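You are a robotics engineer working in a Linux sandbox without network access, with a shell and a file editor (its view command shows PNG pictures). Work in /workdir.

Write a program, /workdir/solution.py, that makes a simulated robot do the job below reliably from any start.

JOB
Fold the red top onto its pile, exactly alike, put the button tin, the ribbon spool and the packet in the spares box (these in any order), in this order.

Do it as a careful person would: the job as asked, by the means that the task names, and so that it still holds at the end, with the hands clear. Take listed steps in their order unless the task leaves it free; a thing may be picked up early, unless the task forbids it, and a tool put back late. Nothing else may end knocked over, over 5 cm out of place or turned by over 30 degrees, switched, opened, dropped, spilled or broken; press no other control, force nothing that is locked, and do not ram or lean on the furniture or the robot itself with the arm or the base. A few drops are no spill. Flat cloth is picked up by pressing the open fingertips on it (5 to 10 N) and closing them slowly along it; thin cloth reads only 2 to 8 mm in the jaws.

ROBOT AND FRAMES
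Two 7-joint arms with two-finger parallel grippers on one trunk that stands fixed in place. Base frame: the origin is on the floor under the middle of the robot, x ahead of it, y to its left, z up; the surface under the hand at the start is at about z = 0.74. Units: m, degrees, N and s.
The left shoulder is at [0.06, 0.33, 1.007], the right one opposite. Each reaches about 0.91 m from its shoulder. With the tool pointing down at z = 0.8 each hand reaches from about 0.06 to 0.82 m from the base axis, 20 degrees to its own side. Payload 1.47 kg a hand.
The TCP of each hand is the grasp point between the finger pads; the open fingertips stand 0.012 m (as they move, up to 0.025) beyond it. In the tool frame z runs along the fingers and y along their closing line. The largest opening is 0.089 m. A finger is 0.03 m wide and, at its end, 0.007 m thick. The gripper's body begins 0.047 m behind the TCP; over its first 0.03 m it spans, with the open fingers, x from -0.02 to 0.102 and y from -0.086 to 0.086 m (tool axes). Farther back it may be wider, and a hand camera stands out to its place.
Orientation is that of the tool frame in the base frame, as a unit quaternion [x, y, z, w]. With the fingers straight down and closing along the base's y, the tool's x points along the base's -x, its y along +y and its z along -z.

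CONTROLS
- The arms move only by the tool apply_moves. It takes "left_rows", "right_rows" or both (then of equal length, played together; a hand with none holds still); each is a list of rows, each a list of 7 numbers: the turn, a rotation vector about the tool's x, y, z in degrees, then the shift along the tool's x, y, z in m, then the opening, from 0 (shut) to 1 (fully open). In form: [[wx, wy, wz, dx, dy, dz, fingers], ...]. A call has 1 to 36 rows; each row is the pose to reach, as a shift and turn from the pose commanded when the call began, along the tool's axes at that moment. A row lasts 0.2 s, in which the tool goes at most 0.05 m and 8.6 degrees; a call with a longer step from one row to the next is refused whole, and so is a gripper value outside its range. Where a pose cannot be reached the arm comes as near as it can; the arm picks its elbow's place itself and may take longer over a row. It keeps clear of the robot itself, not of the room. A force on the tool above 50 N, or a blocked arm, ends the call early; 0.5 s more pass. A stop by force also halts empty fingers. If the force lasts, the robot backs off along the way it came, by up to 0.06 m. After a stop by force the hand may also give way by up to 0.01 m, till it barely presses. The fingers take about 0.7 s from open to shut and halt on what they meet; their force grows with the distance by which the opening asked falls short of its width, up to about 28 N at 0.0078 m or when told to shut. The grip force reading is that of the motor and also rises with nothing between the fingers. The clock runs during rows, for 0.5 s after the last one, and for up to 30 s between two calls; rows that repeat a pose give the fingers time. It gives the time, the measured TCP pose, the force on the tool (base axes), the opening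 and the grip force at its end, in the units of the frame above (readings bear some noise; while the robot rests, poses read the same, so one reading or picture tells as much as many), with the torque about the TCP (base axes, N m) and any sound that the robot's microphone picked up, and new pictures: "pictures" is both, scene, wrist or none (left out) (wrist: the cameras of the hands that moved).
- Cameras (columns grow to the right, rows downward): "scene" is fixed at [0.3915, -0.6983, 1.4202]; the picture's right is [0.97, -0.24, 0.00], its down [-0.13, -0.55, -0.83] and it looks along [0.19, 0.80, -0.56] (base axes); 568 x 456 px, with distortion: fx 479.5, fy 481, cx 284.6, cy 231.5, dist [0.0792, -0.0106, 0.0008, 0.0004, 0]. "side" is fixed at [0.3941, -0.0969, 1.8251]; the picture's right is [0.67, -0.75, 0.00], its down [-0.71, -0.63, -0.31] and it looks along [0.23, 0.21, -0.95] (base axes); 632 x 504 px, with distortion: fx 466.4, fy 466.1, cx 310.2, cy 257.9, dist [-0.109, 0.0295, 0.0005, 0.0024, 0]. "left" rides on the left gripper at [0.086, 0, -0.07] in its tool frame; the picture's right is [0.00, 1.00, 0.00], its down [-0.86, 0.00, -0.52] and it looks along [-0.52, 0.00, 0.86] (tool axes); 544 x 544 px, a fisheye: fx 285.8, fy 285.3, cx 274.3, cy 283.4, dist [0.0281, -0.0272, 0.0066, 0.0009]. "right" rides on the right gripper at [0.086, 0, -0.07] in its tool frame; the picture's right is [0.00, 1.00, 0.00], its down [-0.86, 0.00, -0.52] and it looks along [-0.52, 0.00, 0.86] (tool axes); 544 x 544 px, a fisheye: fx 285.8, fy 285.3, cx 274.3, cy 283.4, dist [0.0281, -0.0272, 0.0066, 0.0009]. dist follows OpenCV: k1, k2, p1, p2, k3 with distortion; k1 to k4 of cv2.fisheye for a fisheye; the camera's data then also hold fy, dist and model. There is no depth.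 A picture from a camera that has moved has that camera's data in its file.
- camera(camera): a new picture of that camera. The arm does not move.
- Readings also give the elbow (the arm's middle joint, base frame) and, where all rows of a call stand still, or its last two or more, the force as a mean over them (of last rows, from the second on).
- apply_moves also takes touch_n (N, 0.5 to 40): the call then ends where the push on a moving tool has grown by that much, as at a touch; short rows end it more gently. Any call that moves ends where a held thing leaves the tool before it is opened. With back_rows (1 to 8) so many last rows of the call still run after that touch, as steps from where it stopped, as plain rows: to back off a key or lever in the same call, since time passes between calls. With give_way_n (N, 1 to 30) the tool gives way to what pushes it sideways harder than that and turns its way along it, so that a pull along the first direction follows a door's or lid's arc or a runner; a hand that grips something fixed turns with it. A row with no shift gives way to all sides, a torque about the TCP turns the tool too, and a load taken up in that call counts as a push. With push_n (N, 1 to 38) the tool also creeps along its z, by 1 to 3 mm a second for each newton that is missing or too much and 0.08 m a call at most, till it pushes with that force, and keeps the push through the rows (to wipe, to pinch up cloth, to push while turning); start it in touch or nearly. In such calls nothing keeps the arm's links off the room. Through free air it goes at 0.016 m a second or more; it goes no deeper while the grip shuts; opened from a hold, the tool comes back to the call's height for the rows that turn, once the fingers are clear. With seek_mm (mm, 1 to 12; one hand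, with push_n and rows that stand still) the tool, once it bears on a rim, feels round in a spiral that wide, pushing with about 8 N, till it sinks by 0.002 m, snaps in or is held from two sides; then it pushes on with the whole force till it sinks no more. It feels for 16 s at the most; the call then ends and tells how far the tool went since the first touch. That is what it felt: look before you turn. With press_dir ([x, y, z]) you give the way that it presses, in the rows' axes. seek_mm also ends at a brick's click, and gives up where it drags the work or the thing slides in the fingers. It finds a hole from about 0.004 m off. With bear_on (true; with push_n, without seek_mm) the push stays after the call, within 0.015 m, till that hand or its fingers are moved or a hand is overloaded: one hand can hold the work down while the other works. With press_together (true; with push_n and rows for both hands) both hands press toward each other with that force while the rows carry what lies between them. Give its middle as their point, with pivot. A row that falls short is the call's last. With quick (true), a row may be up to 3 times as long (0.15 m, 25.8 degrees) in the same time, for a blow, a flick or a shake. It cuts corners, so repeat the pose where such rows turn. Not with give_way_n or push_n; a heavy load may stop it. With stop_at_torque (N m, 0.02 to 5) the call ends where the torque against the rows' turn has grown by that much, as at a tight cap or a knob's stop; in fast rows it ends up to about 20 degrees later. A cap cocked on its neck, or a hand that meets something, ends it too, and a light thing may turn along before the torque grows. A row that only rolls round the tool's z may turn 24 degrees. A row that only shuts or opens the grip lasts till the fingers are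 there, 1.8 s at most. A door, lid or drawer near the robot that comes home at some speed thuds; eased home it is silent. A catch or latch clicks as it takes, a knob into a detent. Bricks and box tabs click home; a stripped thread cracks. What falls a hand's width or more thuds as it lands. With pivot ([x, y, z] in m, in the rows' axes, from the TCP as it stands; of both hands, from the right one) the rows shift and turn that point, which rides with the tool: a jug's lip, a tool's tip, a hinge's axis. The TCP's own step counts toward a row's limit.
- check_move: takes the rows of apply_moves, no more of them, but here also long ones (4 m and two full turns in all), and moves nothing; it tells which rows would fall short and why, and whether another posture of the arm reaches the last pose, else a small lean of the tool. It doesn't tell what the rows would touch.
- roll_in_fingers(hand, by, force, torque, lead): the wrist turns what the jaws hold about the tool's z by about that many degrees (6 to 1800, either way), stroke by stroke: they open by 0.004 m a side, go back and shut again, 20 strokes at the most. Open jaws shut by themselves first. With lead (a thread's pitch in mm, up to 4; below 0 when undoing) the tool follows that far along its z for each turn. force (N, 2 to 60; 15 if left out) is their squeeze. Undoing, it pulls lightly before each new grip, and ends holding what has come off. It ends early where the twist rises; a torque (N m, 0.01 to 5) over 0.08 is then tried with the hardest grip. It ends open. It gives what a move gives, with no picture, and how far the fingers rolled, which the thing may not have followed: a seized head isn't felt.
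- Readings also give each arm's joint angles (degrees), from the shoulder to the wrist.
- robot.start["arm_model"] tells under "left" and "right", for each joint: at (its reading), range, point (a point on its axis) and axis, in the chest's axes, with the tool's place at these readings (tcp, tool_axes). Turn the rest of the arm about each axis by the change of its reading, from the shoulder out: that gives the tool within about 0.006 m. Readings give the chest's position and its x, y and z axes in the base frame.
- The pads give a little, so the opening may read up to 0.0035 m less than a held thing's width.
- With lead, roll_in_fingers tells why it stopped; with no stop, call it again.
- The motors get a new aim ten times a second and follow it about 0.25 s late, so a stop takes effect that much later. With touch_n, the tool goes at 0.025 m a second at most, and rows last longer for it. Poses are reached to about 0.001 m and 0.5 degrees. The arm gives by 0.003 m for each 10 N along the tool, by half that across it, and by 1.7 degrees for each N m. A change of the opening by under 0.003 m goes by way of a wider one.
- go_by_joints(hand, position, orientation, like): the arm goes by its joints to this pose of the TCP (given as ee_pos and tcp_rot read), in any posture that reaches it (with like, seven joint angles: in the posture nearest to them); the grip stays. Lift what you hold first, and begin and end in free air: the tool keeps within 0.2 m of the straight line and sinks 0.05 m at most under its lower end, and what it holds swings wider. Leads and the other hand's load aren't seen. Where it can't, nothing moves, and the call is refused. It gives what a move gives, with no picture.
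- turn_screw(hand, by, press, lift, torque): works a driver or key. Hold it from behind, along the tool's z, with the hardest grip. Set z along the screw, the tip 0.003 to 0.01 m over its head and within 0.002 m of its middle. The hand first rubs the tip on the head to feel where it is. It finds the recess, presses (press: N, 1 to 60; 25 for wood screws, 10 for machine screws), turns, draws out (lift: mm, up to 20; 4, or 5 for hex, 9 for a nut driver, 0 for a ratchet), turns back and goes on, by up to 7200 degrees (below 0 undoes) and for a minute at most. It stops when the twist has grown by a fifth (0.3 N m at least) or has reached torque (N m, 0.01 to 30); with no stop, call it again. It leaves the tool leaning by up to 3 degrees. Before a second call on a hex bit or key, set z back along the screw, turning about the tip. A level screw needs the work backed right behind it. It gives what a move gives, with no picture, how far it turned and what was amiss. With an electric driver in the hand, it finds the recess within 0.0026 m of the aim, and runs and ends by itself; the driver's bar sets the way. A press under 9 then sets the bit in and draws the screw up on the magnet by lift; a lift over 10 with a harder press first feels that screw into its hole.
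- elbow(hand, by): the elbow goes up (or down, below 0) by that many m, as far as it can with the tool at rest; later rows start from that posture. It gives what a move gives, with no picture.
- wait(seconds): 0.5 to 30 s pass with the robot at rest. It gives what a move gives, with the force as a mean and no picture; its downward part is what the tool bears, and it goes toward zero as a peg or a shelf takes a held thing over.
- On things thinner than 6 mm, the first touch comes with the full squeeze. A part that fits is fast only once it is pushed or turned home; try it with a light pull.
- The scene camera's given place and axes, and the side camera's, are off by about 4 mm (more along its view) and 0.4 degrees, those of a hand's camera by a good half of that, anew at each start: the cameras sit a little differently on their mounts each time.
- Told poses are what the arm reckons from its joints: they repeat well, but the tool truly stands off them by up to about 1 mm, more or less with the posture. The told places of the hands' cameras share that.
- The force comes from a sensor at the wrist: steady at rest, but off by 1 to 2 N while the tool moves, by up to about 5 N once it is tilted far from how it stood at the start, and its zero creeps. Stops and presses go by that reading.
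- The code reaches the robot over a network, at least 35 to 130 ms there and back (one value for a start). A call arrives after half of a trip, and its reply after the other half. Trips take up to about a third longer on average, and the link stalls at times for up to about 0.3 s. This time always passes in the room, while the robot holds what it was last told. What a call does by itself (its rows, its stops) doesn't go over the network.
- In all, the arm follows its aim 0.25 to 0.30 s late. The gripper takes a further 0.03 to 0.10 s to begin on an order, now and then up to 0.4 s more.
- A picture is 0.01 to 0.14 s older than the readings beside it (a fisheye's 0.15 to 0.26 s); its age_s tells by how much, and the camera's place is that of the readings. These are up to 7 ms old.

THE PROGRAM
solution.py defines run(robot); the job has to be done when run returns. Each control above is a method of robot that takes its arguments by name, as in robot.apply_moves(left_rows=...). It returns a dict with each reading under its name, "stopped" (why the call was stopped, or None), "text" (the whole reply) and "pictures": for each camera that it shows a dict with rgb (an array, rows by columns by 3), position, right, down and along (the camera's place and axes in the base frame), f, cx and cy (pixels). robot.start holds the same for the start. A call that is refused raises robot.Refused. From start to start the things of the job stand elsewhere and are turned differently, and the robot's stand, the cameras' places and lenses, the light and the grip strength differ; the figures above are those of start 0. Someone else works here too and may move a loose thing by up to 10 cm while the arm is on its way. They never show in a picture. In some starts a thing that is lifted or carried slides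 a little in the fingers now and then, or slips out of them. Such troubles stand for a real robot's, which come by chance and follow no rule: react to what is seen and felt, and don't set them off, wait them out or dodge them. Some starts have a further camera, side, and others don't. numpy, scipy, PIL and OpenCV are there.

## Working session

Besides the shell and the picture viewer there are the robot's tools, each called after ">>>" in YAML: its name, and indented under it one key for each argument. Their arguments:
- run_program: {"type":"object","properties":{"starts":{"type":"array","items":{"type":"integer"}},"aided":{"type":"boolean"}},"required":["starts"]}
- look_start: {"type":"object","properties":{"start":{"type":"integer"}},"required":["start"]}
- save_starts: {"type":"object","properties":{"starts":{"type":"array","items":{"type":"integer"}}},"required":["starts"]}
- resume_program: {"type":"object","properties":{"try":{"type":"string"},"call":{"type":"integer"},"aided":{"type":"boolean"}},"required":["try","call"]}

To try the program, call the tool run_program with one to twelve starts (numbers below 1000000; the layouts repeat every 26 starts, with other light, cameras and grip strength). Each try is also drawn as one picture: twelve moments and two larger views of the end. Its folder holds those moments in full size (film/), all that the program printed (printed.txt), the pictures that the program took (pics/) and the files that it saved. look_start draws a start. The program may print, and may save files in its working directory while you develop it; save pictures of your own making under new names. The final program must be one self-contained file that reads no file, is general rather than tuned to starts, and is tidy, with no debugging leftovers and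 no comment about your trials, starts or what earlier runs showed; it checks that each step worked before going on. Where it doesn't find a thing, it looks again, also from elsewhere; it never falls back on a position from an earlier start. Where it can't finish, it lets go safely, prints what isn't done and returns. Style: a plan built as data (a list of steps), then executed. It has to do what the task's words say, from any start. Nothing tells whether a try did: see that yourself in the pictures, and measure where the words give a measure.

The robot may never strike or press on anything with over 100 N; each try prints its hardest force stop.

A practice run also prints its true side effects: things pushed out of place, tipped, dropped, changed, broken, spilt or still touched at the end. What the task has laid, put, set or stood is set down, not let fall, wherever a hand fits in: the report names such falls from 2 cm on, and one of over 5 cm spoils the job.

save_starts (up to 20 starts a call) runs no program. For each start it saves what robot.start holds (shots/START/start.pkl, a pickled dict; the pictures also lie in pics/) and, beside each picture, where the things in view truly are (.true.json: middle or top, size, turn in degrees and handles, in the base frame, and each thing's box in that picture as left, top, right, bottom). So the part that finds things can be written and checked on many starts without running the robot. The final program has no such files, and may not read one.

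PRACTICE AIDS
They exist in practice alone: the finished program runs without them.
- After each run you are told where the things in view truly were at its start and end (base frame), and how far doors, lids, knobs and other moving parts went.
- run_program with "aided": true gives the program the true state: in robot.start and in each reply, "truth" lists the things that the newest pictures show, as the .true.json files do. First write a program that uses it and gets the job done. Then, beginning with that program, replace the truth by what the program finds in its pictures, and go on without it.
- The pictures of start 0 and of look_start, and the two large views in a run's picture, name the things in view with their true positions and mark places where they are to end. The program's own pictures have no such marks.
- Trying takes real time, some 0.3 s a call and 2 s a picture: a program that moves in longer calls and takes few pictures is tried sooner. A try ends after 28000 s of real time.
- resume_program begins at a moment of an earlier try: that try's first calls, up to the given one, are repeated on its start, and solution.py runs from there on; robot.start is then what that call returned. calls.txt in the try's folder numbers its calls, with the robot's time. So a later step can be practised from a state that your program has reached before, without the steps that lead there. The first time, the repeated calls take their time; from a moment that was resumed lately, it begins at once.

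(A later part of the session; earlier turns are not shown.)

>>> run_program:
  starts: [52,69,70,73,75,77,67,11,57,62,66,58]
  aided: true

```text
start 52: the program ran to its end; ended at 411 s after 229 calls; force stops 0; side effects: none; picture: runs/031_start52/film.png
truly, at the start (base frame, m): red top middle [0.368, 0.094, 0.772], its own corners (two of the hem, then the upper outer ends) [[0.345, 0.018, 0.741], [0.362, 0.089, 0.741], [0.478, 0.106, 0.741], [0.277, 0.07, 0.741]], the middle of its top edge [0.419, 0.165, 0.745], 21% lying open; button tin middle [0.644, 0.014, 0.75], turned -33.0 degrees; spares box top [0.692, -0.228, 0.753], turned 179.0 degrees; ribbon spool middle [0.545, -0.092, 0.759], turned -64.0 degrees; packet middle [0.549, -0.222, 0.759], turned -20.0 degrees; folded red top middle [0.36, -0.321, 0.801], turned -90.0 degrees; folded red top middle [0.368, -0.315, 0.78], turned -89.0 degrees; folded red top middle [0.36, -0.323, 0.759], turned -91.0 degrees; order board middle [0.36, -0.32, 0.744], turned -90.0 degrees; spares board middle [0.61, -0.26, 0.744], turned -90.0 degrees; spares box middle [0.692, -0.228, 0.766], turned 179.0 degrees
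truly, at the end (base frame, m): red top middle [0.351, -0.326, 0.824], its own corners (two of the hem, then the upper outer ends) [[0.438, -0.264, 0.826], [0.455, -0.367, 0.819], [0.36, -0.299, 0.825], [0.386, -0.351, 0.823]], the middle of its top edge [0.458, -0.337, 0.818], 28% lying open; button tin middle [0.671, -0.206, 0.766], turned 3.0 degrees; spares box top [0.706, -0.225, 0.752], turned -180.0 degrees; ribbon spool middle [0.738, -0.204, 0.76], turned -97.0 degrees; packet middle [0.706, -0.254, 0.762], turned 0.0 degrees; folded red top middle [0.36, -0.321, 0.801], turned -90.0 degrees; folded red top middle [0.368, -0.315, 0.78], turned -89.0 degrees; folded red top middle [0.36, -0.323, 0.759], turned -91.0 degrees; order board middle [0.36, -0.32, 0.744], turned -90.0 degrees; spares board middle [0.61, -0.26, 0.744], turned -90.0 degrees; spares box middle [0.708, -0.225, 0.765], turned -180.0 degrees
put the button tin in the spares box: the fingers didn't get the button tin
All done.

start 69: the program ran to its end; ended at 373 s after 197 calls; force stops 0; side effects: none; picture: runs/031_start69/film.png
truly, at the start (base frame, m): red top middle [0.414, -0.004, 0.772], its own corners (two of the hem, then the upper outer ends) [[0.426, -0.082, 0.741], [0.411, -0.011, 0.741], [0.508, 0.054, 0.741], [0.343, -0.065, 0.741]], the middle of its top edge [0.43, 0.081, 0.745], 21% lying open; button tin middle [0.739, -0.281, 0.75], turned -126.0 degrees; spares box top [0.61, -0.39, 0.753], turned -90.0 degrees; ribbon spool middle [0.691, -0.072, 0.752], turned 60.0 degrees; packet middle [0.663, -0.268, 0.759], turned 173.0 degrees; folded red top middle [0.356, -0.35, 0.801], turned -96.0 degrees; folded red top middle [0.362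, -0.349, 0.78], turned -95.0 degrees; folded red top middle [0.355, -0.357, 0.759], turned -98.0 degrees; order board middle [0.356, -0.349, 0.744], turned -97.0 degrees
truly, at the end (base frame, m): red top middle [0.354, -0.352, 0.824], its own corners (two of the hem, then the upper outer ends) [[0.426, -0.315, 0.813], [0.447, -0.415, 0.818], [0.363, -0.322, 0.83], [0.391, -0.377, 0.818]], the middle of its top edge [0.468, -0.371, 0.812], 28% lying open; button tin middle [0.576, -0.364, 0.763], turned -131.0 degrees; spares box top [0.61, -0.39, 0.753], turned -90.0 degrees; ribbon spool middle [0.643, -0.365, 0.765], turned 48.0 degrees; packet middle [0.611, -0.414, 0.763], turned 0.0 degrees; folded red top middle [0.356, -0.35, 0.801], turned -96.0 degrees; folded red top middle [0.362, -0.349, 0.78], turned -95.0 degrees; folded red top middle [0.355, -0.357, 0.759], turned -98.0 degrees; order board middle [0.356, -0.349, 0.744], turned -97.0 degrees; spares box middle [0.61, -0.39, 0.766], turned -90.0 degrees; spares board middle [0.61, -0.31, 0.744], turned -90.0 degrees
All done.

start 70: the program ran to its end; ended at 386 s after 203 calls; force stops 0; side effects: none; picture: runs/031_start70/film.png
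truly, at the start (base frame, m): red top middle [0.473, 0.103, 0.772], its own corners (two of the hem, then the upper outer ends) [[0.476, 0.024, 0.741], [0.469, 0.096, 0.741], [0.572, 0.15, 0.741], [0.395, 0.05, 0.741]], the middle of its top edge [0.497, 0.186, 0.745], 20% lying open; button tin middle [0.757, -0.121, 0.75], turned 23.0 degrees; spares box top [0.594, -0.269, 0.753], turned 4.0 degrees; ribbon spool middle [0.489, -0.015, 0.752], turned -10.0 degrees; packet middle [0.656, -0.035, 0.75], turned -3.0 degrees; folded red top middle [0.354, -0.312, 0.801], turned -89.0 degrees; folded red top middle [0.362, -0.305, 0.78], turned -88.0 degrees; folded red top middle [0.354, -0.313, 0.759], turned -91.0 degrees; order board middle [0.353, -0.311, 0.744], turned -89.0 degrees
truly, at the end (base frame, m): red top middle [0.343, -0.307, 0.823], its own corners (two of the hem, then the upper outer ends) [[0.43, -0.289, 0.816], [0.458, -0.339, 0.817], [0.332, -0.278, 0.833], [0.394, -0.33, 0.82]], the middle of its top edge [0.455, -0.305, 0.813], 27% lying open; button tin middle [0.557, -0.244, 0.763], turned 9.0 degrees; spares box top [0.594, -0.269, 0.753], turned 4.0 degrees; ribbon spool middle [0.627, -0.242, 0.765], turned -77.0 degrees; packet middle [0.592, -0.294, 0.763], turned 3.0 degrees; folded red top middle [0.354, -0.312, 0.801], turned -89.0 degrees; folded red top middle [0.362, -0.305, 0.78], turned -88.0 degrees; folded red top middle [0.354, -0.313, 0.759], turned -91.0 degrees; order board middle [0.353, -0.311, 0.744], turned -89.0 degrees; spares box middle [0.594, -0.269, 0.766], turned 4.0 degrees; spares board middle [0.61, -0.257, 0.744], turned -95.0 degrees
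All done.

start 73: the program ran to its end; ended at 463 s after 248 calls; force stops 0; side effects: none; picture: runs/031_start73/film.png
truly, at the start (base frame, m): red top middle [0.418, 0.149, 0.772], its own corners (two of the hem, then the upper outer ends) [[0.389, 0.075, 0.741], [0.412, 0.144, 0.741], [0.528, 0.152, 0.741], [0.325, 0.131, 0.741]], the middle of its top edge [0.473, 0.215, 0.745], 20% lying open; button tin middle [0.629, -0.068, 0.75], turned -17.0 degrees; spares box top [0.693, -0.363, 0.753], turned -93.0 degrees; ribbon spool middle [0.494, -0.044, 0.752], turned 89.0 degrees; packet middle [0.691, 0.025, 0.75], turned -2.0 degrees; folded red top middle [0.347, -0.366, 0.801], turned -89.0 degrees; folded red top middle [0.355, -0.36, 0.78], turned -88.0 degrees; folded red top middle [0.347, -0.368, 0.759], turned -91.0 degrees
truly, at the end (base frame, m): red top middle [0.338, -0.363, 0.823], its own corners (two of the hem, then the upper outer ends) [[0.427, -0.337, 0.82], [0.461, -0.396, 0.817], [0.335, -0.34, 0.833], [0.358, -0.41, 0.823]], the middle of its top edge [0.448, -0.355, 0.814], 26% lying open; button tin middle [0.666, -0.337, 0.763], turned -34.0 degrees; spares box top [0.693, -0.363, 0.753], turned -93.0 degrees; ribbon spool middle [0.728, -0.342, 0.765], turned 72.0 degrees; packet middle [0.69, -0.39, 0.763], turned -3.0 degrees; folded red top middle [0.347, -0.366, 0.801], turned -89.0 degrees; folded red top middle [0.355, -0.36, 0.78], turned -88.0 degrees; folded red top middle [0.347, -0.368, 0.759], turned -91.0 degrees; order board middle [0.347, -0.365, 0.744], turned -89.0 degrees; spares box middle [0.693, -0.363, 0.766], turned -93.0 degrees; spares board middle [0.698, -0.283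, 0.744], turned -93.0 degrees
make room for folding: stopped in row 9 (right hand): the held thing left the tool; the commanded pose is now the measured one
make room for folding: stopped in row 7 (right hand): the held thing left the tool; the commanded pose is now the measured one
All done.

start 75: the program ran to its end; ended at 379 s after 194 calls; force stops 0; side effects: none; picture: runs/031_start75/film.png
truly, at the start (base frame, m): red top middle [0.422, 0.071, 0.772], its own corners (two of the hem, then the upper outer ends) [[0.411, -0.008, 0.741], [0.417, 0.065, 0.741], [0.529, 0.099, 0.741], [0.336, 0.033, 0.741]], the middle of its top edge [0.462, 0.148, 0.745], 20% lying open; button tin middle [0.754, -0.09, 0.75], turned -62.0 degrees; spares box top [0.61, -0.34, 0.753], turned -90.0 degrees; ribbon spool middle [0.699, 0.053, 0.752], turned 87.0 degrees; packet middle [0.605, -0.213, 0.759], turned -9.0 degrees; folded red top middle [0.347, -0.351, 0.801], turned -90.0 degrees; folded red top middle [0.355, -0.345, 0.78], turned -89.0 degrees; folded red top middle [0.347, -0.354, 0.759], turned -92.0 degrees; spares board middle [0.61, -0.26, 0.744], turned -90.0 degrees; order board middle [0.347, -0.35, 0.744], turned -91.0 degrees; spares box middle [0.61, -0.34, 0.766], turned -90.0 degrees
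truly, at the end (base frame, m): red top middle [0.337, -0.354, 0.824], its own corners (two of the hem, then the upper outer ends) [[0.426, -0.342, 0.819], [0.45, -0.371, 0.816], [0.335, -0.343, 0.824], [0.381, -0.399, 0.82]], the middle of its top edge [0.45, -0.359, 0.817], 26% lying open; button tin middle [0.578, -0.315, 0.763], turned -81.0 degrees; spares box top [0.61, -0.34, 0.753], turned -90.0 degrees; ribbon spool middle [0.645, -0.314, 0.765], turned 77.0 degrees; packet middle [0.614, -0.365, 0.763], turned 0.0 degrees; folded red top middle [0.347, -0.351, 0.801], turned -90.0 degrees; folded red top middle [0.355, -0.345, 0.78], turned -89.0 degrees; folded red top middle [0.347, -0.353, 0.759], turned -92.0 degrees; order board middle [0.347, -0.35, 0.744], turned -91.0 degrees; spares box middle [0.61, -0.34, 0.766], turned -90.0 degrees; spares board middle [0.61, -0.26, 0.744], turned -90.0 degrees
All done.

start 77: the program ran to its end; ended at 411 s after 215 calls; force stops 0; side effects: none; picture: runs/031_start77/film.png
truly, at the start (base frame, m): red top middle [0.402, 0.092, 0.772], its own corners (two of the hem, then the upper outer ends) [[0.391, 0.013, 0.741], [0.397, 0.086, 0.741], [0.509, 0.12, 0.741], [0.316, 0.053, 0.741]], the middle of its top edge [0.441, 0.169, 0.745], 21% lying open; button tin middle [0.685, 0.059, 0.75], turned -93.0 degrees; spares box top [0.609, -0.332, 0.753], turned -90.0 degrees; ribbon spool middle [0.751, -0.153, 0.752], turned -166.0 degrees; packet middle [0.557, -0.079, 0.756], turned 29.0 degrees; folded red top middle [0.35, -0.323, 0.801], turned -86.0 degrees; folded red top middle [0.358, -0.314, 0.78], turned -85.0 degrees; folded red top middle [0.353, -0.322, 0.759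], turned -88.0 degrees; order board middle [0.35, -0.322, 0.744], turned -87.0 degrees
truly, at the end (base frame, m): red top middle [0.347, -0.323, 0.825], its own corners (two of the hem, then the upper outer ends) [[0.435, -0.298, 0.818], [0.437, -0.374, 0.823], [0.351, -0.31, 0.827], [0.379, -0.356, 0.825]], the middle of its top edge [0.464, -0.313, 0.81], 27% lying open; button tin middle [0.576, -0.306, 0.763], turned -99.0 degrees; spares box top [0.609, -0.331, 0.753], turned -90.0 degrees; ribbon spool middle [0.645, -0.306, 0.765], turned 179.0 degrees; packet middle [0.611, -0.357, 0.763], turned 0.0 degrees; folded red top middle [0.35, -0.323, 0.801], turned -86.0 degrees; folded red top middle [0.358, -0.314, 0.78], turned -85.0 degrees; folded red top middle [0.353, -0.322, 0.759], turned -88.0 degrees; order board middle [0.35, -0.322, 0.744], turned -87.0 degrees; spares box middle [0.609, -0.331, 0.766], turned -90.0 degrees; spares board middle [0.608, -0.252, 0.744], turned -90.0 degrees
make room for folding: a finger came down on something beside the packet
All done.

start 67: the program ran to its end; ended at 343 s after 182 calls; force stops 0; side effects: none; picture: runs/031_start67/film.png
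truly, at the start (base frame, m): red top middle [0.424, -0.046, 0.772], its own corners (two of the hem, then the upper outer ends) [[0.436, -0.124, 0.741], [0.421, -0.053, 0.741], [0.518, 0.012, 0.741], [0.353, -0.107, 0.741]], the middle of its top edge [0.439, 0.039, 0.745], 21% lying open; button tin middle [0.762, -0.271, 0.755], turned 85.0 degrees; spares box top [0.66, -0.44, 0.753], turned -90.0 degrees; ribbon spool middle [0.731, -0.153, 0.752], turned 163.0 degrees; packet middle [0.612, -0.211, 0.759], turned 99.0 degrees; folded red top middle [0.407, -0.38, 0.801], turned -96.0 degrees; folded red top middle [0.413, -0.379, 0.78], turned -95.0 degrees; folded red top middle [0.407, -0.387, 0.759], turned -97.0 degrees; order board middle [0.407, -0.379, 0.744], turned -96.0 degrees; spares board middle [0.66, -0.36, 0.744], turned -90.0 degrees; spares box middle [0.66, -0.44, 0.766], turned -90.0 degrees
truly, at the end (base frame, m): red top middle [0.402, -0.381, 0.826], its own corners (two of the hem, then the upper outer ends) [[0.452, -0.372, 0.814], [0.485, -0.387, 0.818], [0.442, -0.329, 0.832], [0.452, -0.404, 0.829]], the middle of its top edge [0.517, -0.402, 0.812], 26% lying open; button tin middle [0.627, -0.417, 0.763], turned 80.0 degrees; spares box top [0.66, -0.44, 0.753], turned -90.0 degrees; ribbon spool middle [0.694, -0.417, 0.765], turned 149.0 degrees; packet middle [0.663, -0.467, 0.763], turned 0.0 degrees; folded red top middle [0.407, -0.38, 0.801], turned -96.0 degrees; folded red top middle [0.413, -0.379, 0.78], turned -95.0 degrees; folded red top middle [0.407, -0.386, 0.759], turned -97.0 degrees; order board middle [0.407, -0.379, 0.744], turned -96.0 degrees; spares board middle [0.66, -0.36, 0.744], turned -90.0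 degrees; spares box middle [0.66, -0.44, 0.766], turned -90.0 degrees
All done.

start 11: the program ran to its end; ended at 389 s after 200 calls; force stops 0; side effects: none; picture: runs/031_start11/film.png
truly, at the start (base frame, m): red top middle [0.49, 0.163, 0.772], its own corners (two of the hem, then the upper outer ends) [[0.486, 0.084, 0.741], [0.486, 0.157, 0.741], [0.594, 0.201, 0.741], [0.407, 0.117, 0.741]], the middle of its top edge [0.522, 0.244, 0.745], 20% lying open; button tin middle [0.698, -0.075, 0.757], turned -163.0 degrees; spares box top [0.74, -0.319, 0.753], turned -85.0 degrees; ribbon spool middle [0.752, -0.17, 0.761], turned 153.0 degrees; packet middle [0.625, -0.097, 0.757], turned 168.0 degrees; folded red top middle [0.468, -0.305, 0.801], turned -89.0 degrees; folded red top middle [0.476, -0.298, 0.78], turned -88.0 degrees
truly, at the end (base frame, m): red top middle [0.455, -0.305, 0.824], its own corners (two of the hem, then the upper outer ends) [[0.562, -0.286, 0.818], [0.561, -0.362, 0.819], [0.446, -0.301, 0.833], [0.472, -0.32, 0.819]], the middle of its top edge [0.572, -0.295, 0.813], 27% lying open; button tin middle [0.707, -0.294, 0.763], turned -178.0 degrees; spares box top [0.741, -0.316, 0.753], turned -84.0 degrees; ribbon spool middle [0.778, -0.286, 0.765], turned 145.0 degrees; packet middle [0.739, -0.341, 0.763], turned -174.0 degrees; folded red top middle [0.468, -0.307, 0.801], turned -92.0 degrees; folded red top middle [0.476, -0.298, 0.78], turned -88.0 degrees; folded red top middle [0.468, -0.306, 0.759], turned -90.0 degrees; order board middle [0.467, -0.304, 0.744], turned -89.0 degrees; spares box middle [0.741, -0.316, 0.766], turned -84.0 degrees; spares board middle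 [0.734, -0.238, 0.744], turned -85.0 degrees
All done.

start 57: the program ran to its end; ended at 338 s after 181 calls; force stops 0; side effects: none; picture: runs/031_start57/film.png
truly, at the start (base frame, m): red top middle [0.401, 0.075, 0.772], its own corners (two of the hem, then the upper outer ends) [[0.414, -0.003, 0.741], [0.398, 0.068, 0.741], [0.495, 0.134, 0.741], [0.33, 0.013, 0.741]], the middle of its top edge [0.416, 0.161, 0.745], 21% lying open; button tin middle [0.549, -0.124, 0.758], turned -154.0 degrees; spares box top [0.628, -0.364, 0.753], turned -84.0 degrees; ribbon spool middle [0.599, -0.239, 0.761], turned -65.0 degrees; packet middle [0.743, -0.17, 0.75], turned 86.0 degrees; folded red top middle [0.351, -0.345, 0.801], turned -91.0 degrees; folded red top middle [0.357, -0.34, 0.78], turned -90.0 degrees; folded red top middle [0.351, -0.348, 0.759], turned -93.0 degrees; order board middle [0.351, -0.344, 0.744], turned -91.0 degrees
truly, at the end (base frame, m): red top middle [0.34, -0.349, 0.823], its own corners (two of the hem, then the upper outer ends) [[0.435, -0.323, 0.817], [0.445, -0.388, 0.817], [0.355, -0.317, 0.824], [0.385, -0.392, 0.827]], the middle of its top edge [0.45, -0.34, 0.813], 27% lying open; button tin middle [0.594, -0.342, 0.763], turned -168.0 degrees; spares box top [0.628, -0.364, 0.753], turned -84.0 degrees; ribbon spool middle [0.662, -0.335, 0.765], turned -119.0 degrees; packet middle [0.626, -0.389, 0.763], turned 6.0 degrees; folded red top middle [0.351, -0.345, 0.801], turned -91.0 degrees; folded red top middle [0.357, -0.34, 0.78], turned -90.0 degrees; folded red top middle [0.351, -0.348, 0.759], turned -93.0 degrees; order board middle [0.351, -0.344, 0.744], turned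 -91.0 degrees; spares box middle [0.628, -0.364, 0.766], turned -84.0 degrees; spares board middle [0.621, -0.285, 0.744], turned -84.0 degrees
All done.

start 62: the program ran to its end; ended at 361 s after 193 calls; force stops 0; side effects: none; picture: runs/031_start62/film.png
truly, at the start (base frame, m): red top middle [0.393, 0.055, 0.772], its own corners (two of the hem, then the upper outer ends) [[0.41, -0.023, 0.741], [0.391, 0.047, 0.741], [0.483, 0.119, 0.741], [0.326, -0.012, 0.741]], the middle of its top edge [0.402, 0.141, 0.745], 21% lying open; button tin middle [0.756, -0.261, 0.75], turned 8.0 degrees; spares box top [0.604, -0.26, 0.753], turned 179.0 degrees; ribbon spool middle [0.753, -0.165, 0.752], turned -160.0 degrees; packet middle [0.58, -0.105, 0.759], turned -120.0 degrees; spares box middle [0.604, -0.26, 0.766], turned 179.0 degrees; spares board middle [0.613, -0.255, 0.744], turned -89.0 degrees; folded red top middle [0.357, -0.333, 0.801], turned -95.0 degrees; folded red top middle [0.363, -0.331, 0.78], turned -94.0 degrees; folded red top middle [0.356, -0.339, 0.759], turned -97.0 degrees; order board middle [0.357, -0.332, 0.744], turned -95.0 degrees
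truly, at the end (base frame, m): red top middle [0.344, -0.335, 0.823], its own corners (two of the hem, then the upper outer ends) [[0.444, -0.313, 0.83], [0.458, -0.376, 0.817], [0.359, -0.298, 0.827], [0.369, -0.385, 0.821]], the middle of its top edge [0.453, -0.338, 0.82], 26% lying open; button tin middle [0.57, -0.236, 0.763], turned 3.0 degrees; spares box top [0.604, -0.26, 0.753], turned 179.0 degrees; ribbon spool middle [0.636, -0.237, 0.765], turned -174.0 degrees; packet middle [0.6, -0.287, 0.763], turned 180.0 degrees; folded red top middle [0.357, -0.333, 0.801], turned -95.0 degrees; folded red top middle [0.363, -0.331, 0.78], turned -94.0 degrees; folded red top middle [0.356, -0.339, 0.759], turned -97.0 degrees; order board middle [0.357, -0.332, 0.744], turned -95.0 degrees; spares box middle [0.604, -0.26, 0.766], turned 179.0 degrees; spares board middle [0.613, -0.255, 0.744], turned -89.0 degrees
All done.

start 66: the program ran to its end; ended at 388 s after 205 calls; force stops 0; side effects: none; picture: runs/031_start66/film.png
truly, at the start (base frame, m): red top middle [0.418, 0.098, 0.772], its own corners (two of the hem, then the upper outer ends) [[0.413, 0.019, 0.741], [0.414, 0.092, 0.741], [0.522, 0.135, 0.741], [0.335, 0.053, 0.741]], the middle of its top edge [0.45, 0.179, 0.745], 21% lying open; button tin middle [0.569, -0.209, 0.759], turned 163.0 degrees; spares box top [0.631, -0.403, 0.753], turned -89.0 degrees; ribbon spool middle [0.597, -0.077, 0.752], turned 104.0 degrees; packet middle [0.759, -0.215, 0.75], turned 28.0 degrees; folded red top middle [0.36, -0.397, 0.801], turned -85.0 degrees; folded red top middle [0.367, -0.387, 0.78], turned -84.0 degrees; folded red top middle [0.362, -0.395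, 0.759], turned -86.0 degrees; order board middle [0.36, -0.396, 0.744], turned -85.0 degrees
truly, at the end (base frame, m): red top middle [0.347, -0.4, 0.825], its own corners (two of the hem, then the upper outer ends) [[0.432, -0.376, 0.816], [0.414, -0.454, 0.822], [0.349, -0.378, 0.831], [0.391, -0.441, 0.833]], the middle of its top edge [0.474, -0.382, 0.812], 29% lying open; button tin middle [0.601, -0.377, 0.763], turned 151.0 degrees; spares box top [0.631, -0.403, 0.753], turned -89.0 degrees; ribbon spool middle [0.665, -0.378, 0.765], turned 84.0 degrees; packet middle [0.629, -0.427, 0.763], turned 0.0 degrees; folded red top middle [0.36, -0.397, 0.801], turned -85.0 degrees; folded red top middle [0.367, -0.387, 0.78], turned -84.0 degrees; folded red top middle [0.362, -0.395, 0.759], turned -86.0 degrees; order board middle [0.36, -0.396, 0.744], turned -85.0 degrees; spares board middle [0.629, -0.323, 0.744], turned -89.0 degrees; spares box middle [0.631, -0.403, 0.766], turned -89.0 degrees
All done.

start 58: the program ran to its end; ended at 347 s after 188 calls; force stops 0; side effects: none; picture: runs/031_start58/film.png
truly, at the start (base frame, m): red top middle [0.425, 0.044, 0.772], its own corners (two of the hem, then the upper outer ends) [[0.419, -0.035, 0.741], [0.421, 0.038, 0.741], [0.529, 0.08, 0.741], [0.342, 0.0, 0.741]], the middle of its top edge [0.458, 0.124, 0.745], 21% lying open; button tin middle [0.618, -0.281, 0.759], turned 31.0 degrees; spares box top [0.661, -0.4, 0.753], turned 88.0 degrees; ribbon spool middle [0.723, -0.142, 0.752], turned 128.0 degrees; packet middle [0.76, -0.267, 0.75], turned 53.0 degrees; folded red top middle [0.356, -0.426, 0.801], turned -89.0 degrees; folded red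 top middle [0.364, -0.419, 0.78], turned -88.0 degrees; folded red top middle [0.356, -0.428, 0.759], turned -90.0 degrees; order board middle [0.355, -0.425, 0.744], turned -89.0 degrees
truly, at the end (base frame, m): red top middle [0.343, -0.43, 0.824], its own corners (two of the hem, then the upper outer ends) [[0.427, -0.385, 0.821], [0.448, -0.464, 0.815], [0.357, -0.392, 0.824], [0.36, -0.451, 0.825]], the middle of its top edge [0.449, -0.439, 0.815], 26% lying open; button tin middle [0.632, -0.37, 0.763], turned -37.0 degrees; spares box top [0.661, -0.399, 0.753], turned 88.0 degrees; ribbon spool middle [0.693, -0.374, 0.765], turned 111.0 degrees; packet middle [0.656, -0.423, 0.763], turned -3.0 degrees; folded red top middle [0.356, -0.426, 0.801], turned -89.0 degrees; folded red top middle [0.364, -0.419, 0.78], turned -88.0 degrees; folded red top middle [0.356, -0.428, 0.759], turned -90.0 degrees; order board middle [0.355, -0.425, 0.744], turned -89.0 degrees; spares board middle [0.61, -0.36, 0.744], turned -90.0 degrees; spares box middle [0.661, -0.399, 0.766], turned 88.0 degrees
All done.
```

```bash
cd /workdir/dev; mkdir -p old/v31; cp c*.py old/v31/; W=450 python show.py 031 E; O=b W=300 python show.py 031 -2,-1,E; python t_st.py 031; grep -A12 "didn't get" ../runs/031_start52/log.txt | cut -c1-200; grep  "\[down" ../runs/031_start52/log.txt | cut -c1-200;  grep -B6 -A10 "came down" ../runs/031_start77/log.txt | cut -c1-200
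```

```text
031  11 collar  10 true   3 | at grip   hang [-10   9] 183 | end neck [103  16] rect u [-102, -96, 95, 104] v [-100, -86, 69, 92] 0.845
031  52 collar   0 true  -2 | at grip   hang [-1 -8] 171 | end neck [ 98 -16] rect u [-102, -99, 77, 92] v [-98, -94, 86, 92] 0.853
031  57 collar   0 true  -4 | at grip   hang [5 0] 176 | end neck [99  7] rect u [-103, -95, 76, 101] v [-96, -81, 80, 97] 0.839
031  58 collar  -4 true -10 | at grip   hang [ 3 -9] 181 | end neck [ 93 -15] rect u [-107, -106, 75, 83] v [-101, -86, 85, 87] 0.849
031  62 collar  -4 true  -4 | at grip   hang [3 0] 177 | end neck [96  3] rect u [-103, -103, 83, 102] v [-94, -77, 83, 89] 0.843
031  66 collar  10 true  13 | at grip   hang [ 3 -3] 194 | end neck [115   5] rect u [-108, -104, 100, 110] v [-90, -81, 84, 92] 0.846
031  67 collar -18 true -20 | at grip   hang [-2 -8] 182 | end neck [112 -10] rect u [-104, -86, 76, 122] v [-97, -79, 70, 79] 0.851
031  69 collar  -4 true  -5 | at grip   hang [  8 -11] 187 | end neck [114  -9] rect u [-103, -88, 100, 112] v [-100, -86, 85, 88] 0.846
031  70 collar  -8 true -10 | at grip   hang [1 1] 182 | end neck [101   5] rect u [-109, -96, 88, 98] v [-90, -74, 91, 91] 0.843
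031  73 collar   0 true  -1 | at grip   hang [6 9] 167 | end neck [101   9] rect u [-107, -92, 77, 115] v [-87, -67, 83, 98] 0.842
031  75 collar  -6 true -12 | at grip   hang [-2 -9] 176 | end neck [103  -8] rect u [-101, -100, 81, 95] v [-87, -86, 83, 88] 0.844
031  77 collar   6 true   8 | at grip   hang [4 4] 188 | end neck [114   2] rect u [-96, -96, 102, 125] v [-83, -50, 89, 90] 0.851
PRINT put the button tin in the spares box: the fingers didn't get the button tin
[box] 343/2870
     tin 0.60 [-4 -1] | pool 0.53 [ 1 -2] t8 | cket 1.15 [ 0 -2]a-4 |  box 0.85 [ 0 -2]a1 t8
TROUBLE check failed: put the button tin in the spares box
[box] 343/2878
     tin 0.60 [-3 -1] | pool 0.54 [ 1 -2] t8 | cket 1.15 [ 0 -2]a-4 |  box 0.84 [ 0 -2]a1 t8
[box] 351/2889
     tin 0.60 [-3 -1] | pool 0.54 [ 1 -2] t8 | cket 1.16 [ 0 -2]a-4 |  box 0.84 [ 0 -2]a1 t8
[over] 358/2900 r:[0.569,-0.294,0.85] y144 l[0,0] Fz1 w66.5 j-2 button tin [-0.001, 0.001]
     tin 0.81 [-5  0]
[gripped] 365/2911 r:[0.567,-0.294,0.753] y144 l[0,0] Fz1 w39.5 j-2 0.749
[carried] 367/2914 r:[0.66,-0.206,0.8] y180 l[0,0] Fz1 w39.2 j5
[down] 370/2920 r:[0.66,-0.206,0.757] y180 l[0,0] Fz0 w39.5 j5 0.753
[down] 34/67 r:[0.464,-0.13,0.753] y206 l[0,0] Fz0 w48.3 j11 0.749
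[down] 55/99 r:[0.59,-0.358,0.752] y210 l[0,0] Fz1 w39.2 j6 0.749
[down] 308/2800 r:[0.725,-0.207,0.755] y180 l[0,0] Fz0 w43.7 j-8 0.751
[down] 370/2920 r:[0.66,-0.206,0.757] y180 l[0,0] Fz0 w39.5 j5 0.753
[down] 400/2977 r:[0.702,-0.253,0.758] y180 l[0,0] Fz1 w34.3 j5 0.753
   top [[0.391,0.013,0.741],[0.397,0.086,0.741],[0.509,0.12,0.741],[0.316,0.053,0.741]] neck [0.441, 0.169, 0.745] open 0.21 z 0.851
[find] 17/37
     tin 0.78 [ 2 -1] | pool 0.28 [2 2] | cket 0.90 [2 4]a-5 t13 |  box 0.78 [4 6]a0
[over] 26/49 r:[0.559,-0.075,0.85] y204 l[0,0] Fz-0 w60.9 j12 packet [-0.001, -0.001]
    cket 1.22 [1 3]a1 t13
[landed] 29/53 r:[0.559,-0.075,0.756] y210 l[0,1] Fz1 w60.9 j12 0.759
PRINT make room for folding: a finger came down on something beside the packet
[find] 36/69
     tin 0.78 [3 1] | pool 0.28 [2 2] | cket 1.10 [3 1]a0 |  box 0.79 [4 8]a0
TROUBLE check failed: make room for folding
[find] 36/76
     tin 0.77 [ 2 -1] | pool 0.28 [2 2] | cket 1.10 [3 1]a0 |  box 0.80 [4 8]a0
[over] 47/88 r:[0.575,-0.051,0.85] y204 l[0,0] Fz0 w61.1 j14 packet [0.001, 0.001]
    cket 1.20 [4 2]a0
[gripped] 54/98 r:[0.578,-0.05,0.744] y204 l[0,0] Fz-0 w34.4 j12 0.74
[carried] 56/101 r:[0.604,-0.151,0.8] y204 l[0,0] Fz-0 w34.4 j12
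[down] 60/107 r:[0.604,-0.152,0.754] y204 l[0,0] Fz0 w34.4 j11 0.749
```

View /workdir/dev/a.png

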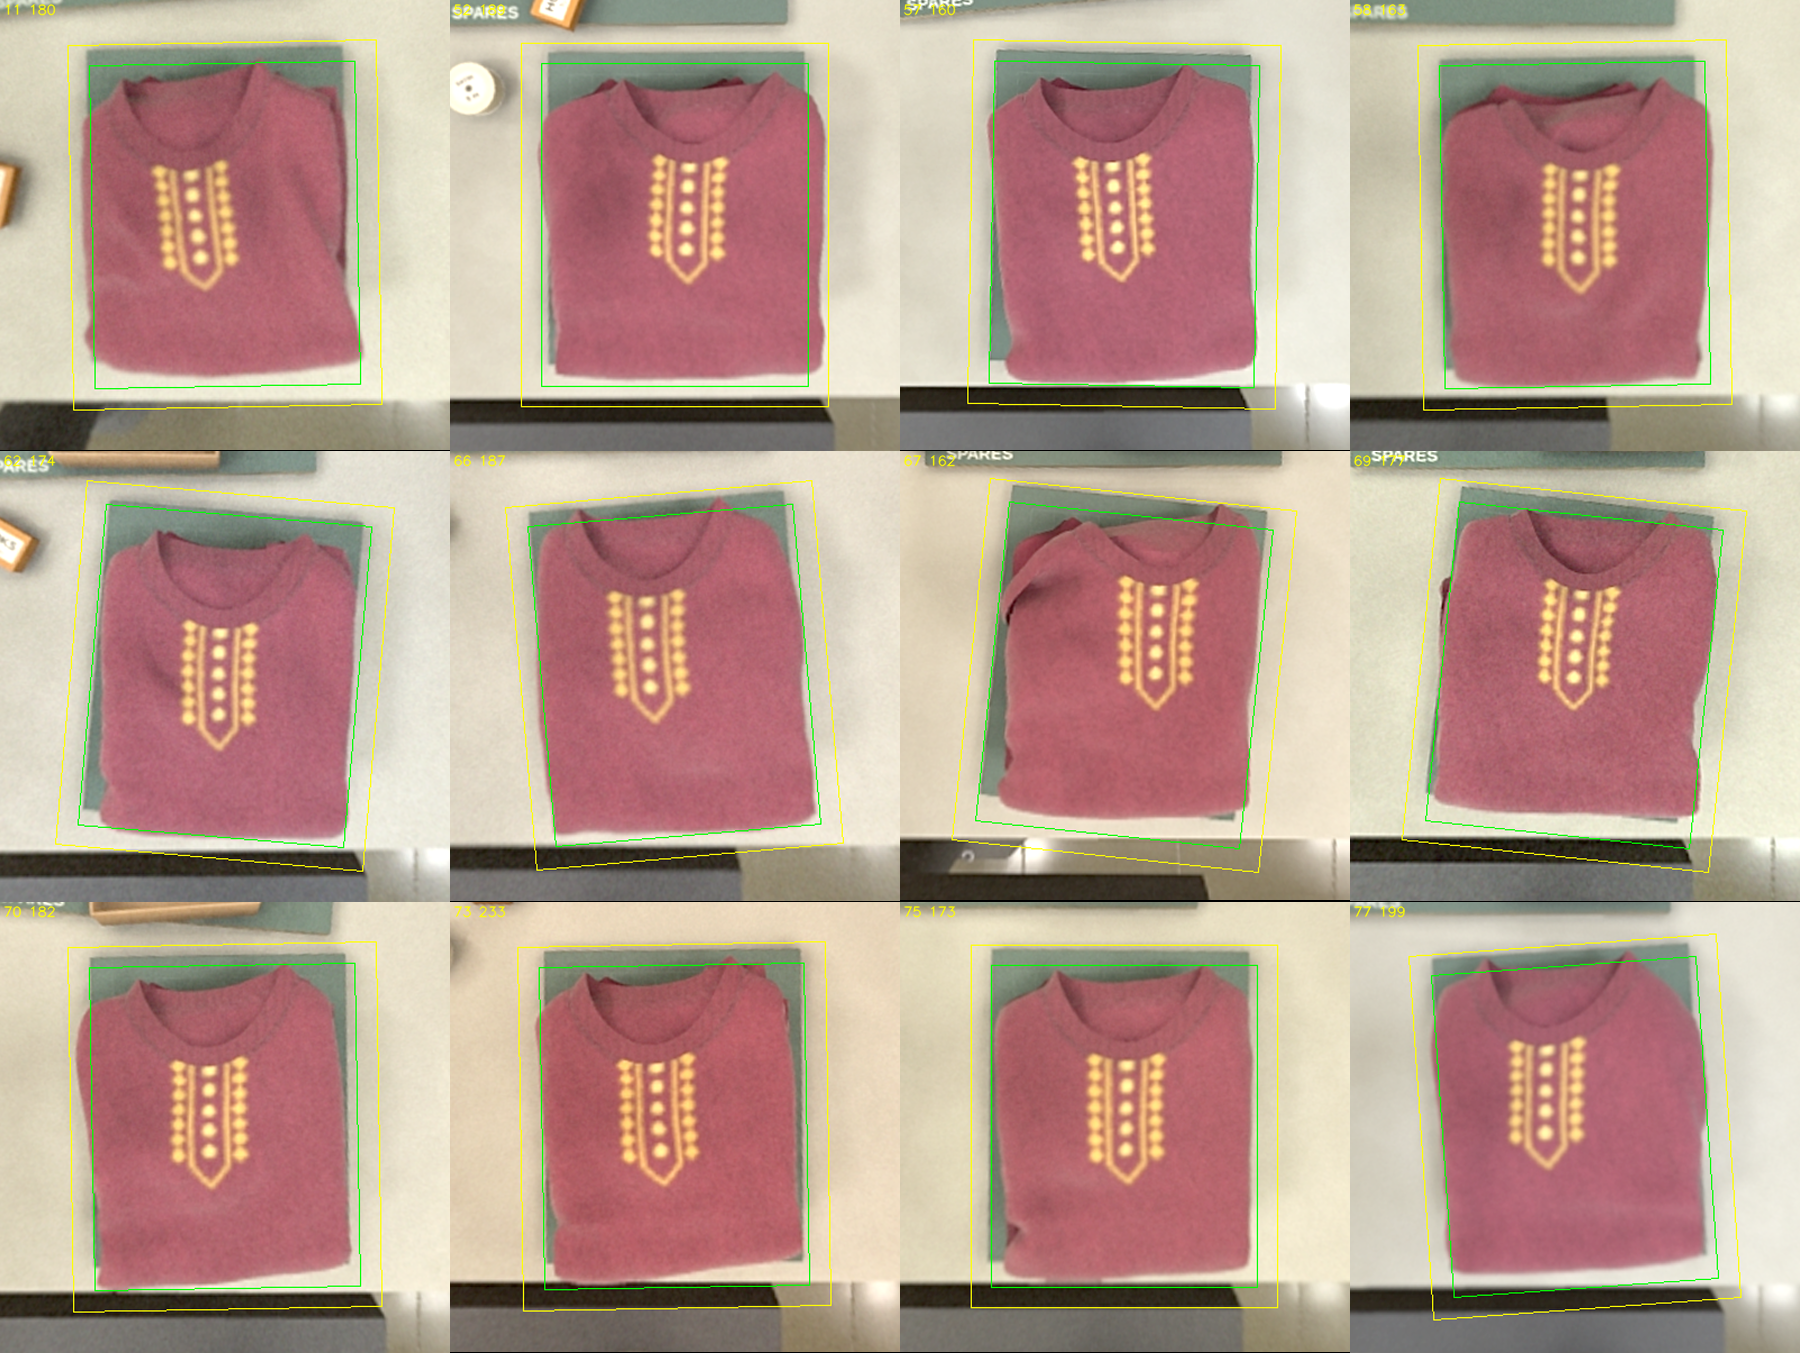

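View /workdir/dev/b.png

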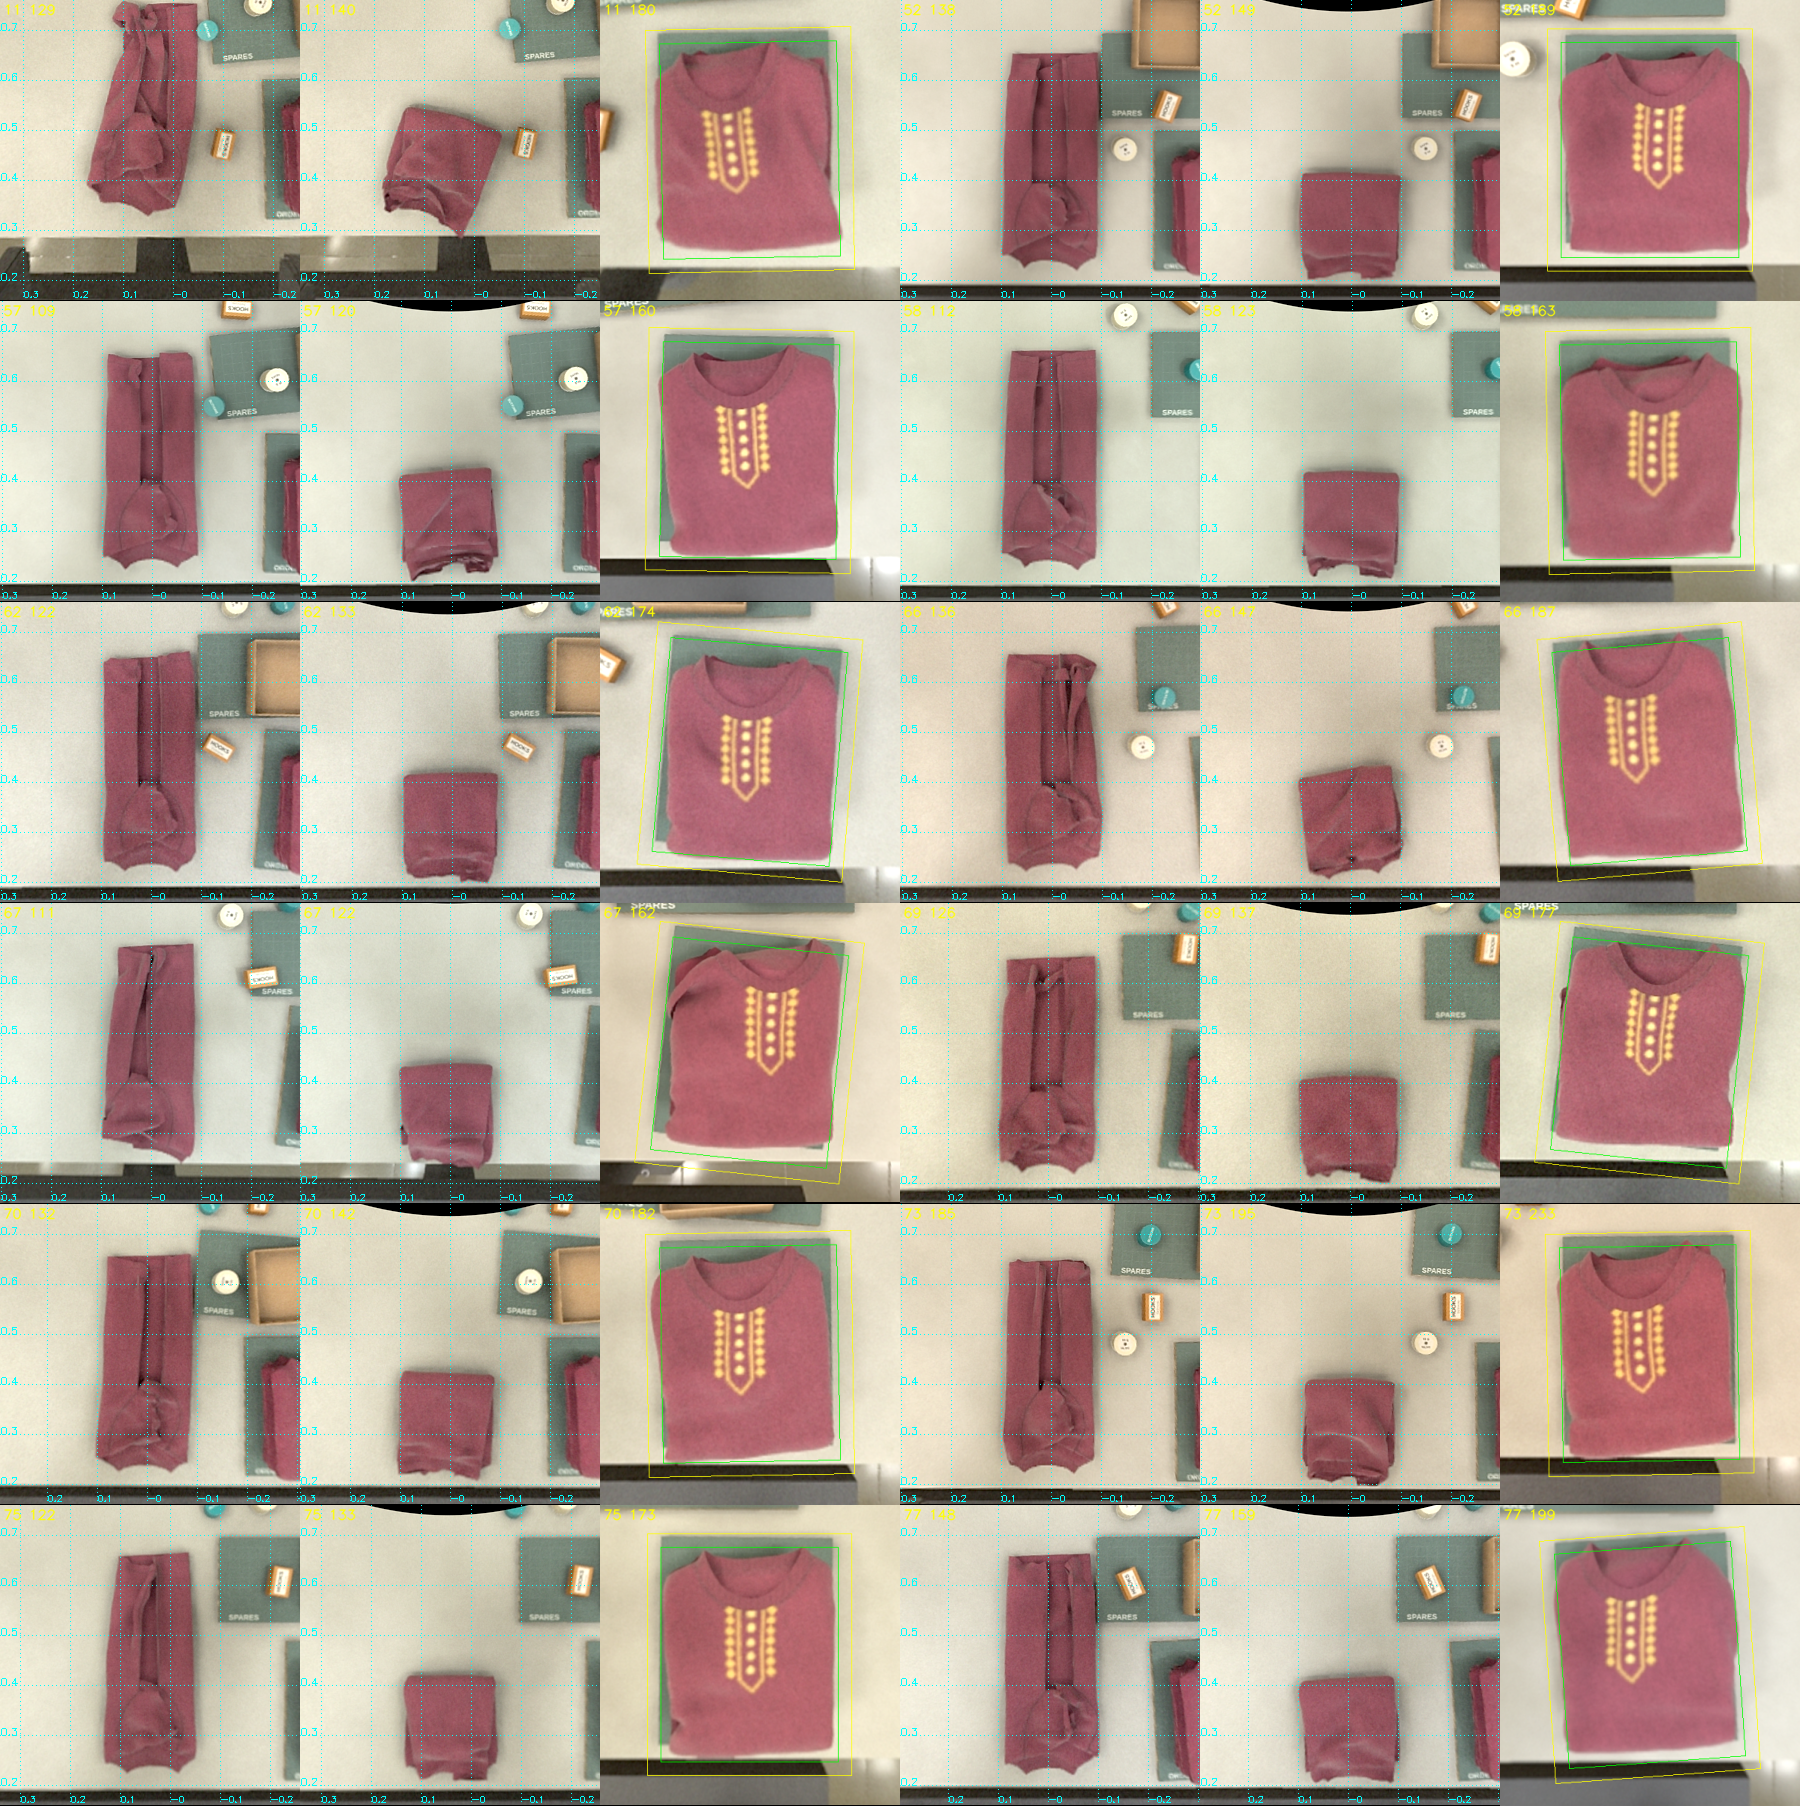

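```bash
cd /workdir/dev; W=300 python show.py 031 0,1,2,3,4,5,6,7,8,9,10,11 11,67,66; grep -v "find\]\|cket \|pool \|tin 0\|  top" ../runs/031_start11/log.txt | sed -n '/turned/,/hang/p' | cut -c1-190;  grep -v "find\]\|cket \|pool \|tin 0\|  top" ../runs/031_start67/log.txt | sed -n '/spread/,/middle/p' | cut -c1-190
```

```text
[turned] 108/957 [0.489, 0.181] -9.802 0.44 0.009 0.151 0.213 0.203
[slid] 118/1046 r:[0.323,0.163,0.735] y188 l[0,0] Fz4 w77.1 j5
[turned] 124/1088 [0.3, 0.274] -17.846 0.444 0.009 0.158 0.207 0.213
[turned] 128/1098 [0.301, 0.271] -17.829 0.443 0.007 0.16 0.205 0.215
[shut] 137/1166 l:[0.378,0.063,0.745] y163 l[0,0] Fz6 w4.4 j19 r:[0.655,0.027,0.744] y162 l[0,0] Fz6 w2.9 j8
[release] 139/1217 l:[0.415,0.197,0.792] y162 l[0,0] Fz-0 w4.4 j12 r:[0.674,0.098,0.758] y162 l[10,7] Fz1 w2.9 j8
[release] 147/1370 l:[0.421,0.22,0.765] y162 l[-12,-36] Fz-0 w4.0 j4
[side] 152/1419 [0.303, 0.272] -16.153 [0.0, 0.009] [[0.088, 0.088, 0.09, 0.095, 0.096], [0.16, 0.209, 0.148, 0.149, 0.15]]
[side] 154/1423 [0.303, 0.271] -16.099 [0.0, 0.008] [[0.088, 0.089, 0.09, 0.095, 0.096], [0.16, 0.208, 0.148, 0.149, 0.15]]
[middle] 155/1427 [0.043, 0.011, -0.046, 0.049, 0.019]
[slid] 164/1525
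[side] 169/1566 [0.305, 0.056] -1.853 [0.0, 0.007] [[0.093, 0.091, 0.088, 0.091, 0.09], [0.19, 0.234, 0.16, 0.158, 0.158]]
[shut] 178/1630 l:[0.434,0.259,0.743] y179 l[0,0] Fz5 w2.9 j4 r:[0.621,0.187,0.747] y208 l[14,8] Fz6 w4.0 j16
[release] 182/1705 l:[0.423,0.065,0.811] y178 l[0,0] Fz-0 w2.5 j17 r:[0.607,0.082,0.758] y178 l[0,0] Fz2 w4.0 j14
[release] 189/1845 l:[0.421,0.03,0.775] y178 l[1,38] Fz1 w2.5 j13
[side] 196/1879 [0.308, 0.065] -4.886 [0.0, 0.008] [[0.095, 0.091, 0.087, 0.082, 0.076], [0.092, 0.092, 0.086, 0.066, 0.097]]
[shut] 202/1954 l:[0.628,0.073,0.748] y175 l[0,0] Fz7 w4.4 j8
[release] 206/2041 l:[0.703,0.104,0.76] y175 l[13,35] Fz2 w3.6 j-10
[side] 212/2099 [0.343, 0.088] -12.304 [0.01, 0.008] [[0.091, 0.09, 0.087, 0.072, 0.054], [0.091, 0.09, 0.088, 0.078, 0.11]]
[shut] 222/2185 l:[0.734,0.077,0.752] y278 l[3,-22] Fz6 w3.2 j-6 r:[0.714,-0.023,0.748] y77 l[4,14] Fz6 w6.8 j-1
[release] 227/2308 l:[0.384,0.136,0.766] y258 l[-3,-12] Fz0 w3.2 j-5 r:[0.36,0.027,0.766] y78 l[3,12] Fz0 w6.5 j6
[pile] 238/2426 [0.469, -0.299] 1.273 [0.216, 0.183] 0.802 0.929
[packet] 238/2426 0.193 0.23 -3.65 0.197
[shut] 248/2550 l:[0.508,0.125,0.747] y254 l[-9,-10] Fz7 w8.4 j-4 r:[0.469,-0.021,0.75] y74 l[-2,13] Fz7 w8.4 j20
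[hang] 251/2668 l:[0.411,0.153,1.045] y254 l[-3,-12] Fz-0 w7.6 j-3 r:[0.369,0.006,1.045] y74 l[3,12] Fz-0 w8.0 j22 scene
[spread] 56/592 [0.586, 0.135] 178.257 0.323 0.159
[page] 56/592 0.298 0.561
[shut] 66/669 l:[0.296,0.27,0.745] y268 l[0,-12] Fz8 w3.2 j32 r:[0.283,0.022,0.746] y88 l[1,12] Fz6 w3.2 j28
[release] 70/774 l:[0.855,0.252,0.747] y268 l[24,-2] Fz3 w2.7 j20 r:[0.842,0.002,0.75] y88 l[37,16] Fz4 w3.2 j6
[turned] 79/839 [0.497, 0.155] -3.711 0.422 0.01 0.14 0.252 0.225
[slid] 88/940
[turned] 96/978 [0.261, 0.158] -3.44 0.431 0.008 0.13 0.261 0.211
[turned] 96/980 [0.262, 0.159] -3.527 0.431 0.008 0.13 0.261 0.213
[shut] 104/1056 l:[0.356,-0.077,0.744] y176 l[0,0] Fz5 w3.5 j22 r:[0.652,-0.022,0.744] y176 l[0,0] Fz6 w3.2 j8
[release] 107/1112 l:[0.367,0.155,0.815] y176 l[0,0] Fz-0 w3.5 j16 r:[0.658,0.118,0.758] y176 l[8,6] Fz0 w2.7 j8
[release] 115/1255 l:[0.369,0.196,0.765] y176 l[-2,-38] Fz0 w3.5 j-10
[side] 120/1290 [0.266, 0.156] -4.014 [0.0, 0.008] [[0.084, 0.08, 0.082, 0.081, 0.078], [0.176, 0.209, 0.135, 0.134, 0.135]]
[side] 122/1295 [0.266, 0.156] -3.807 [0.0, 0.008] [[0.084, 0.081, 0.082, 0.082, 0.078], [0.171, 0.21, 0.135, 0.133, 0.133]]
[middle] 123/1298 [-0.105, -0.069, -0.034, -0.152, -0.093]
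```

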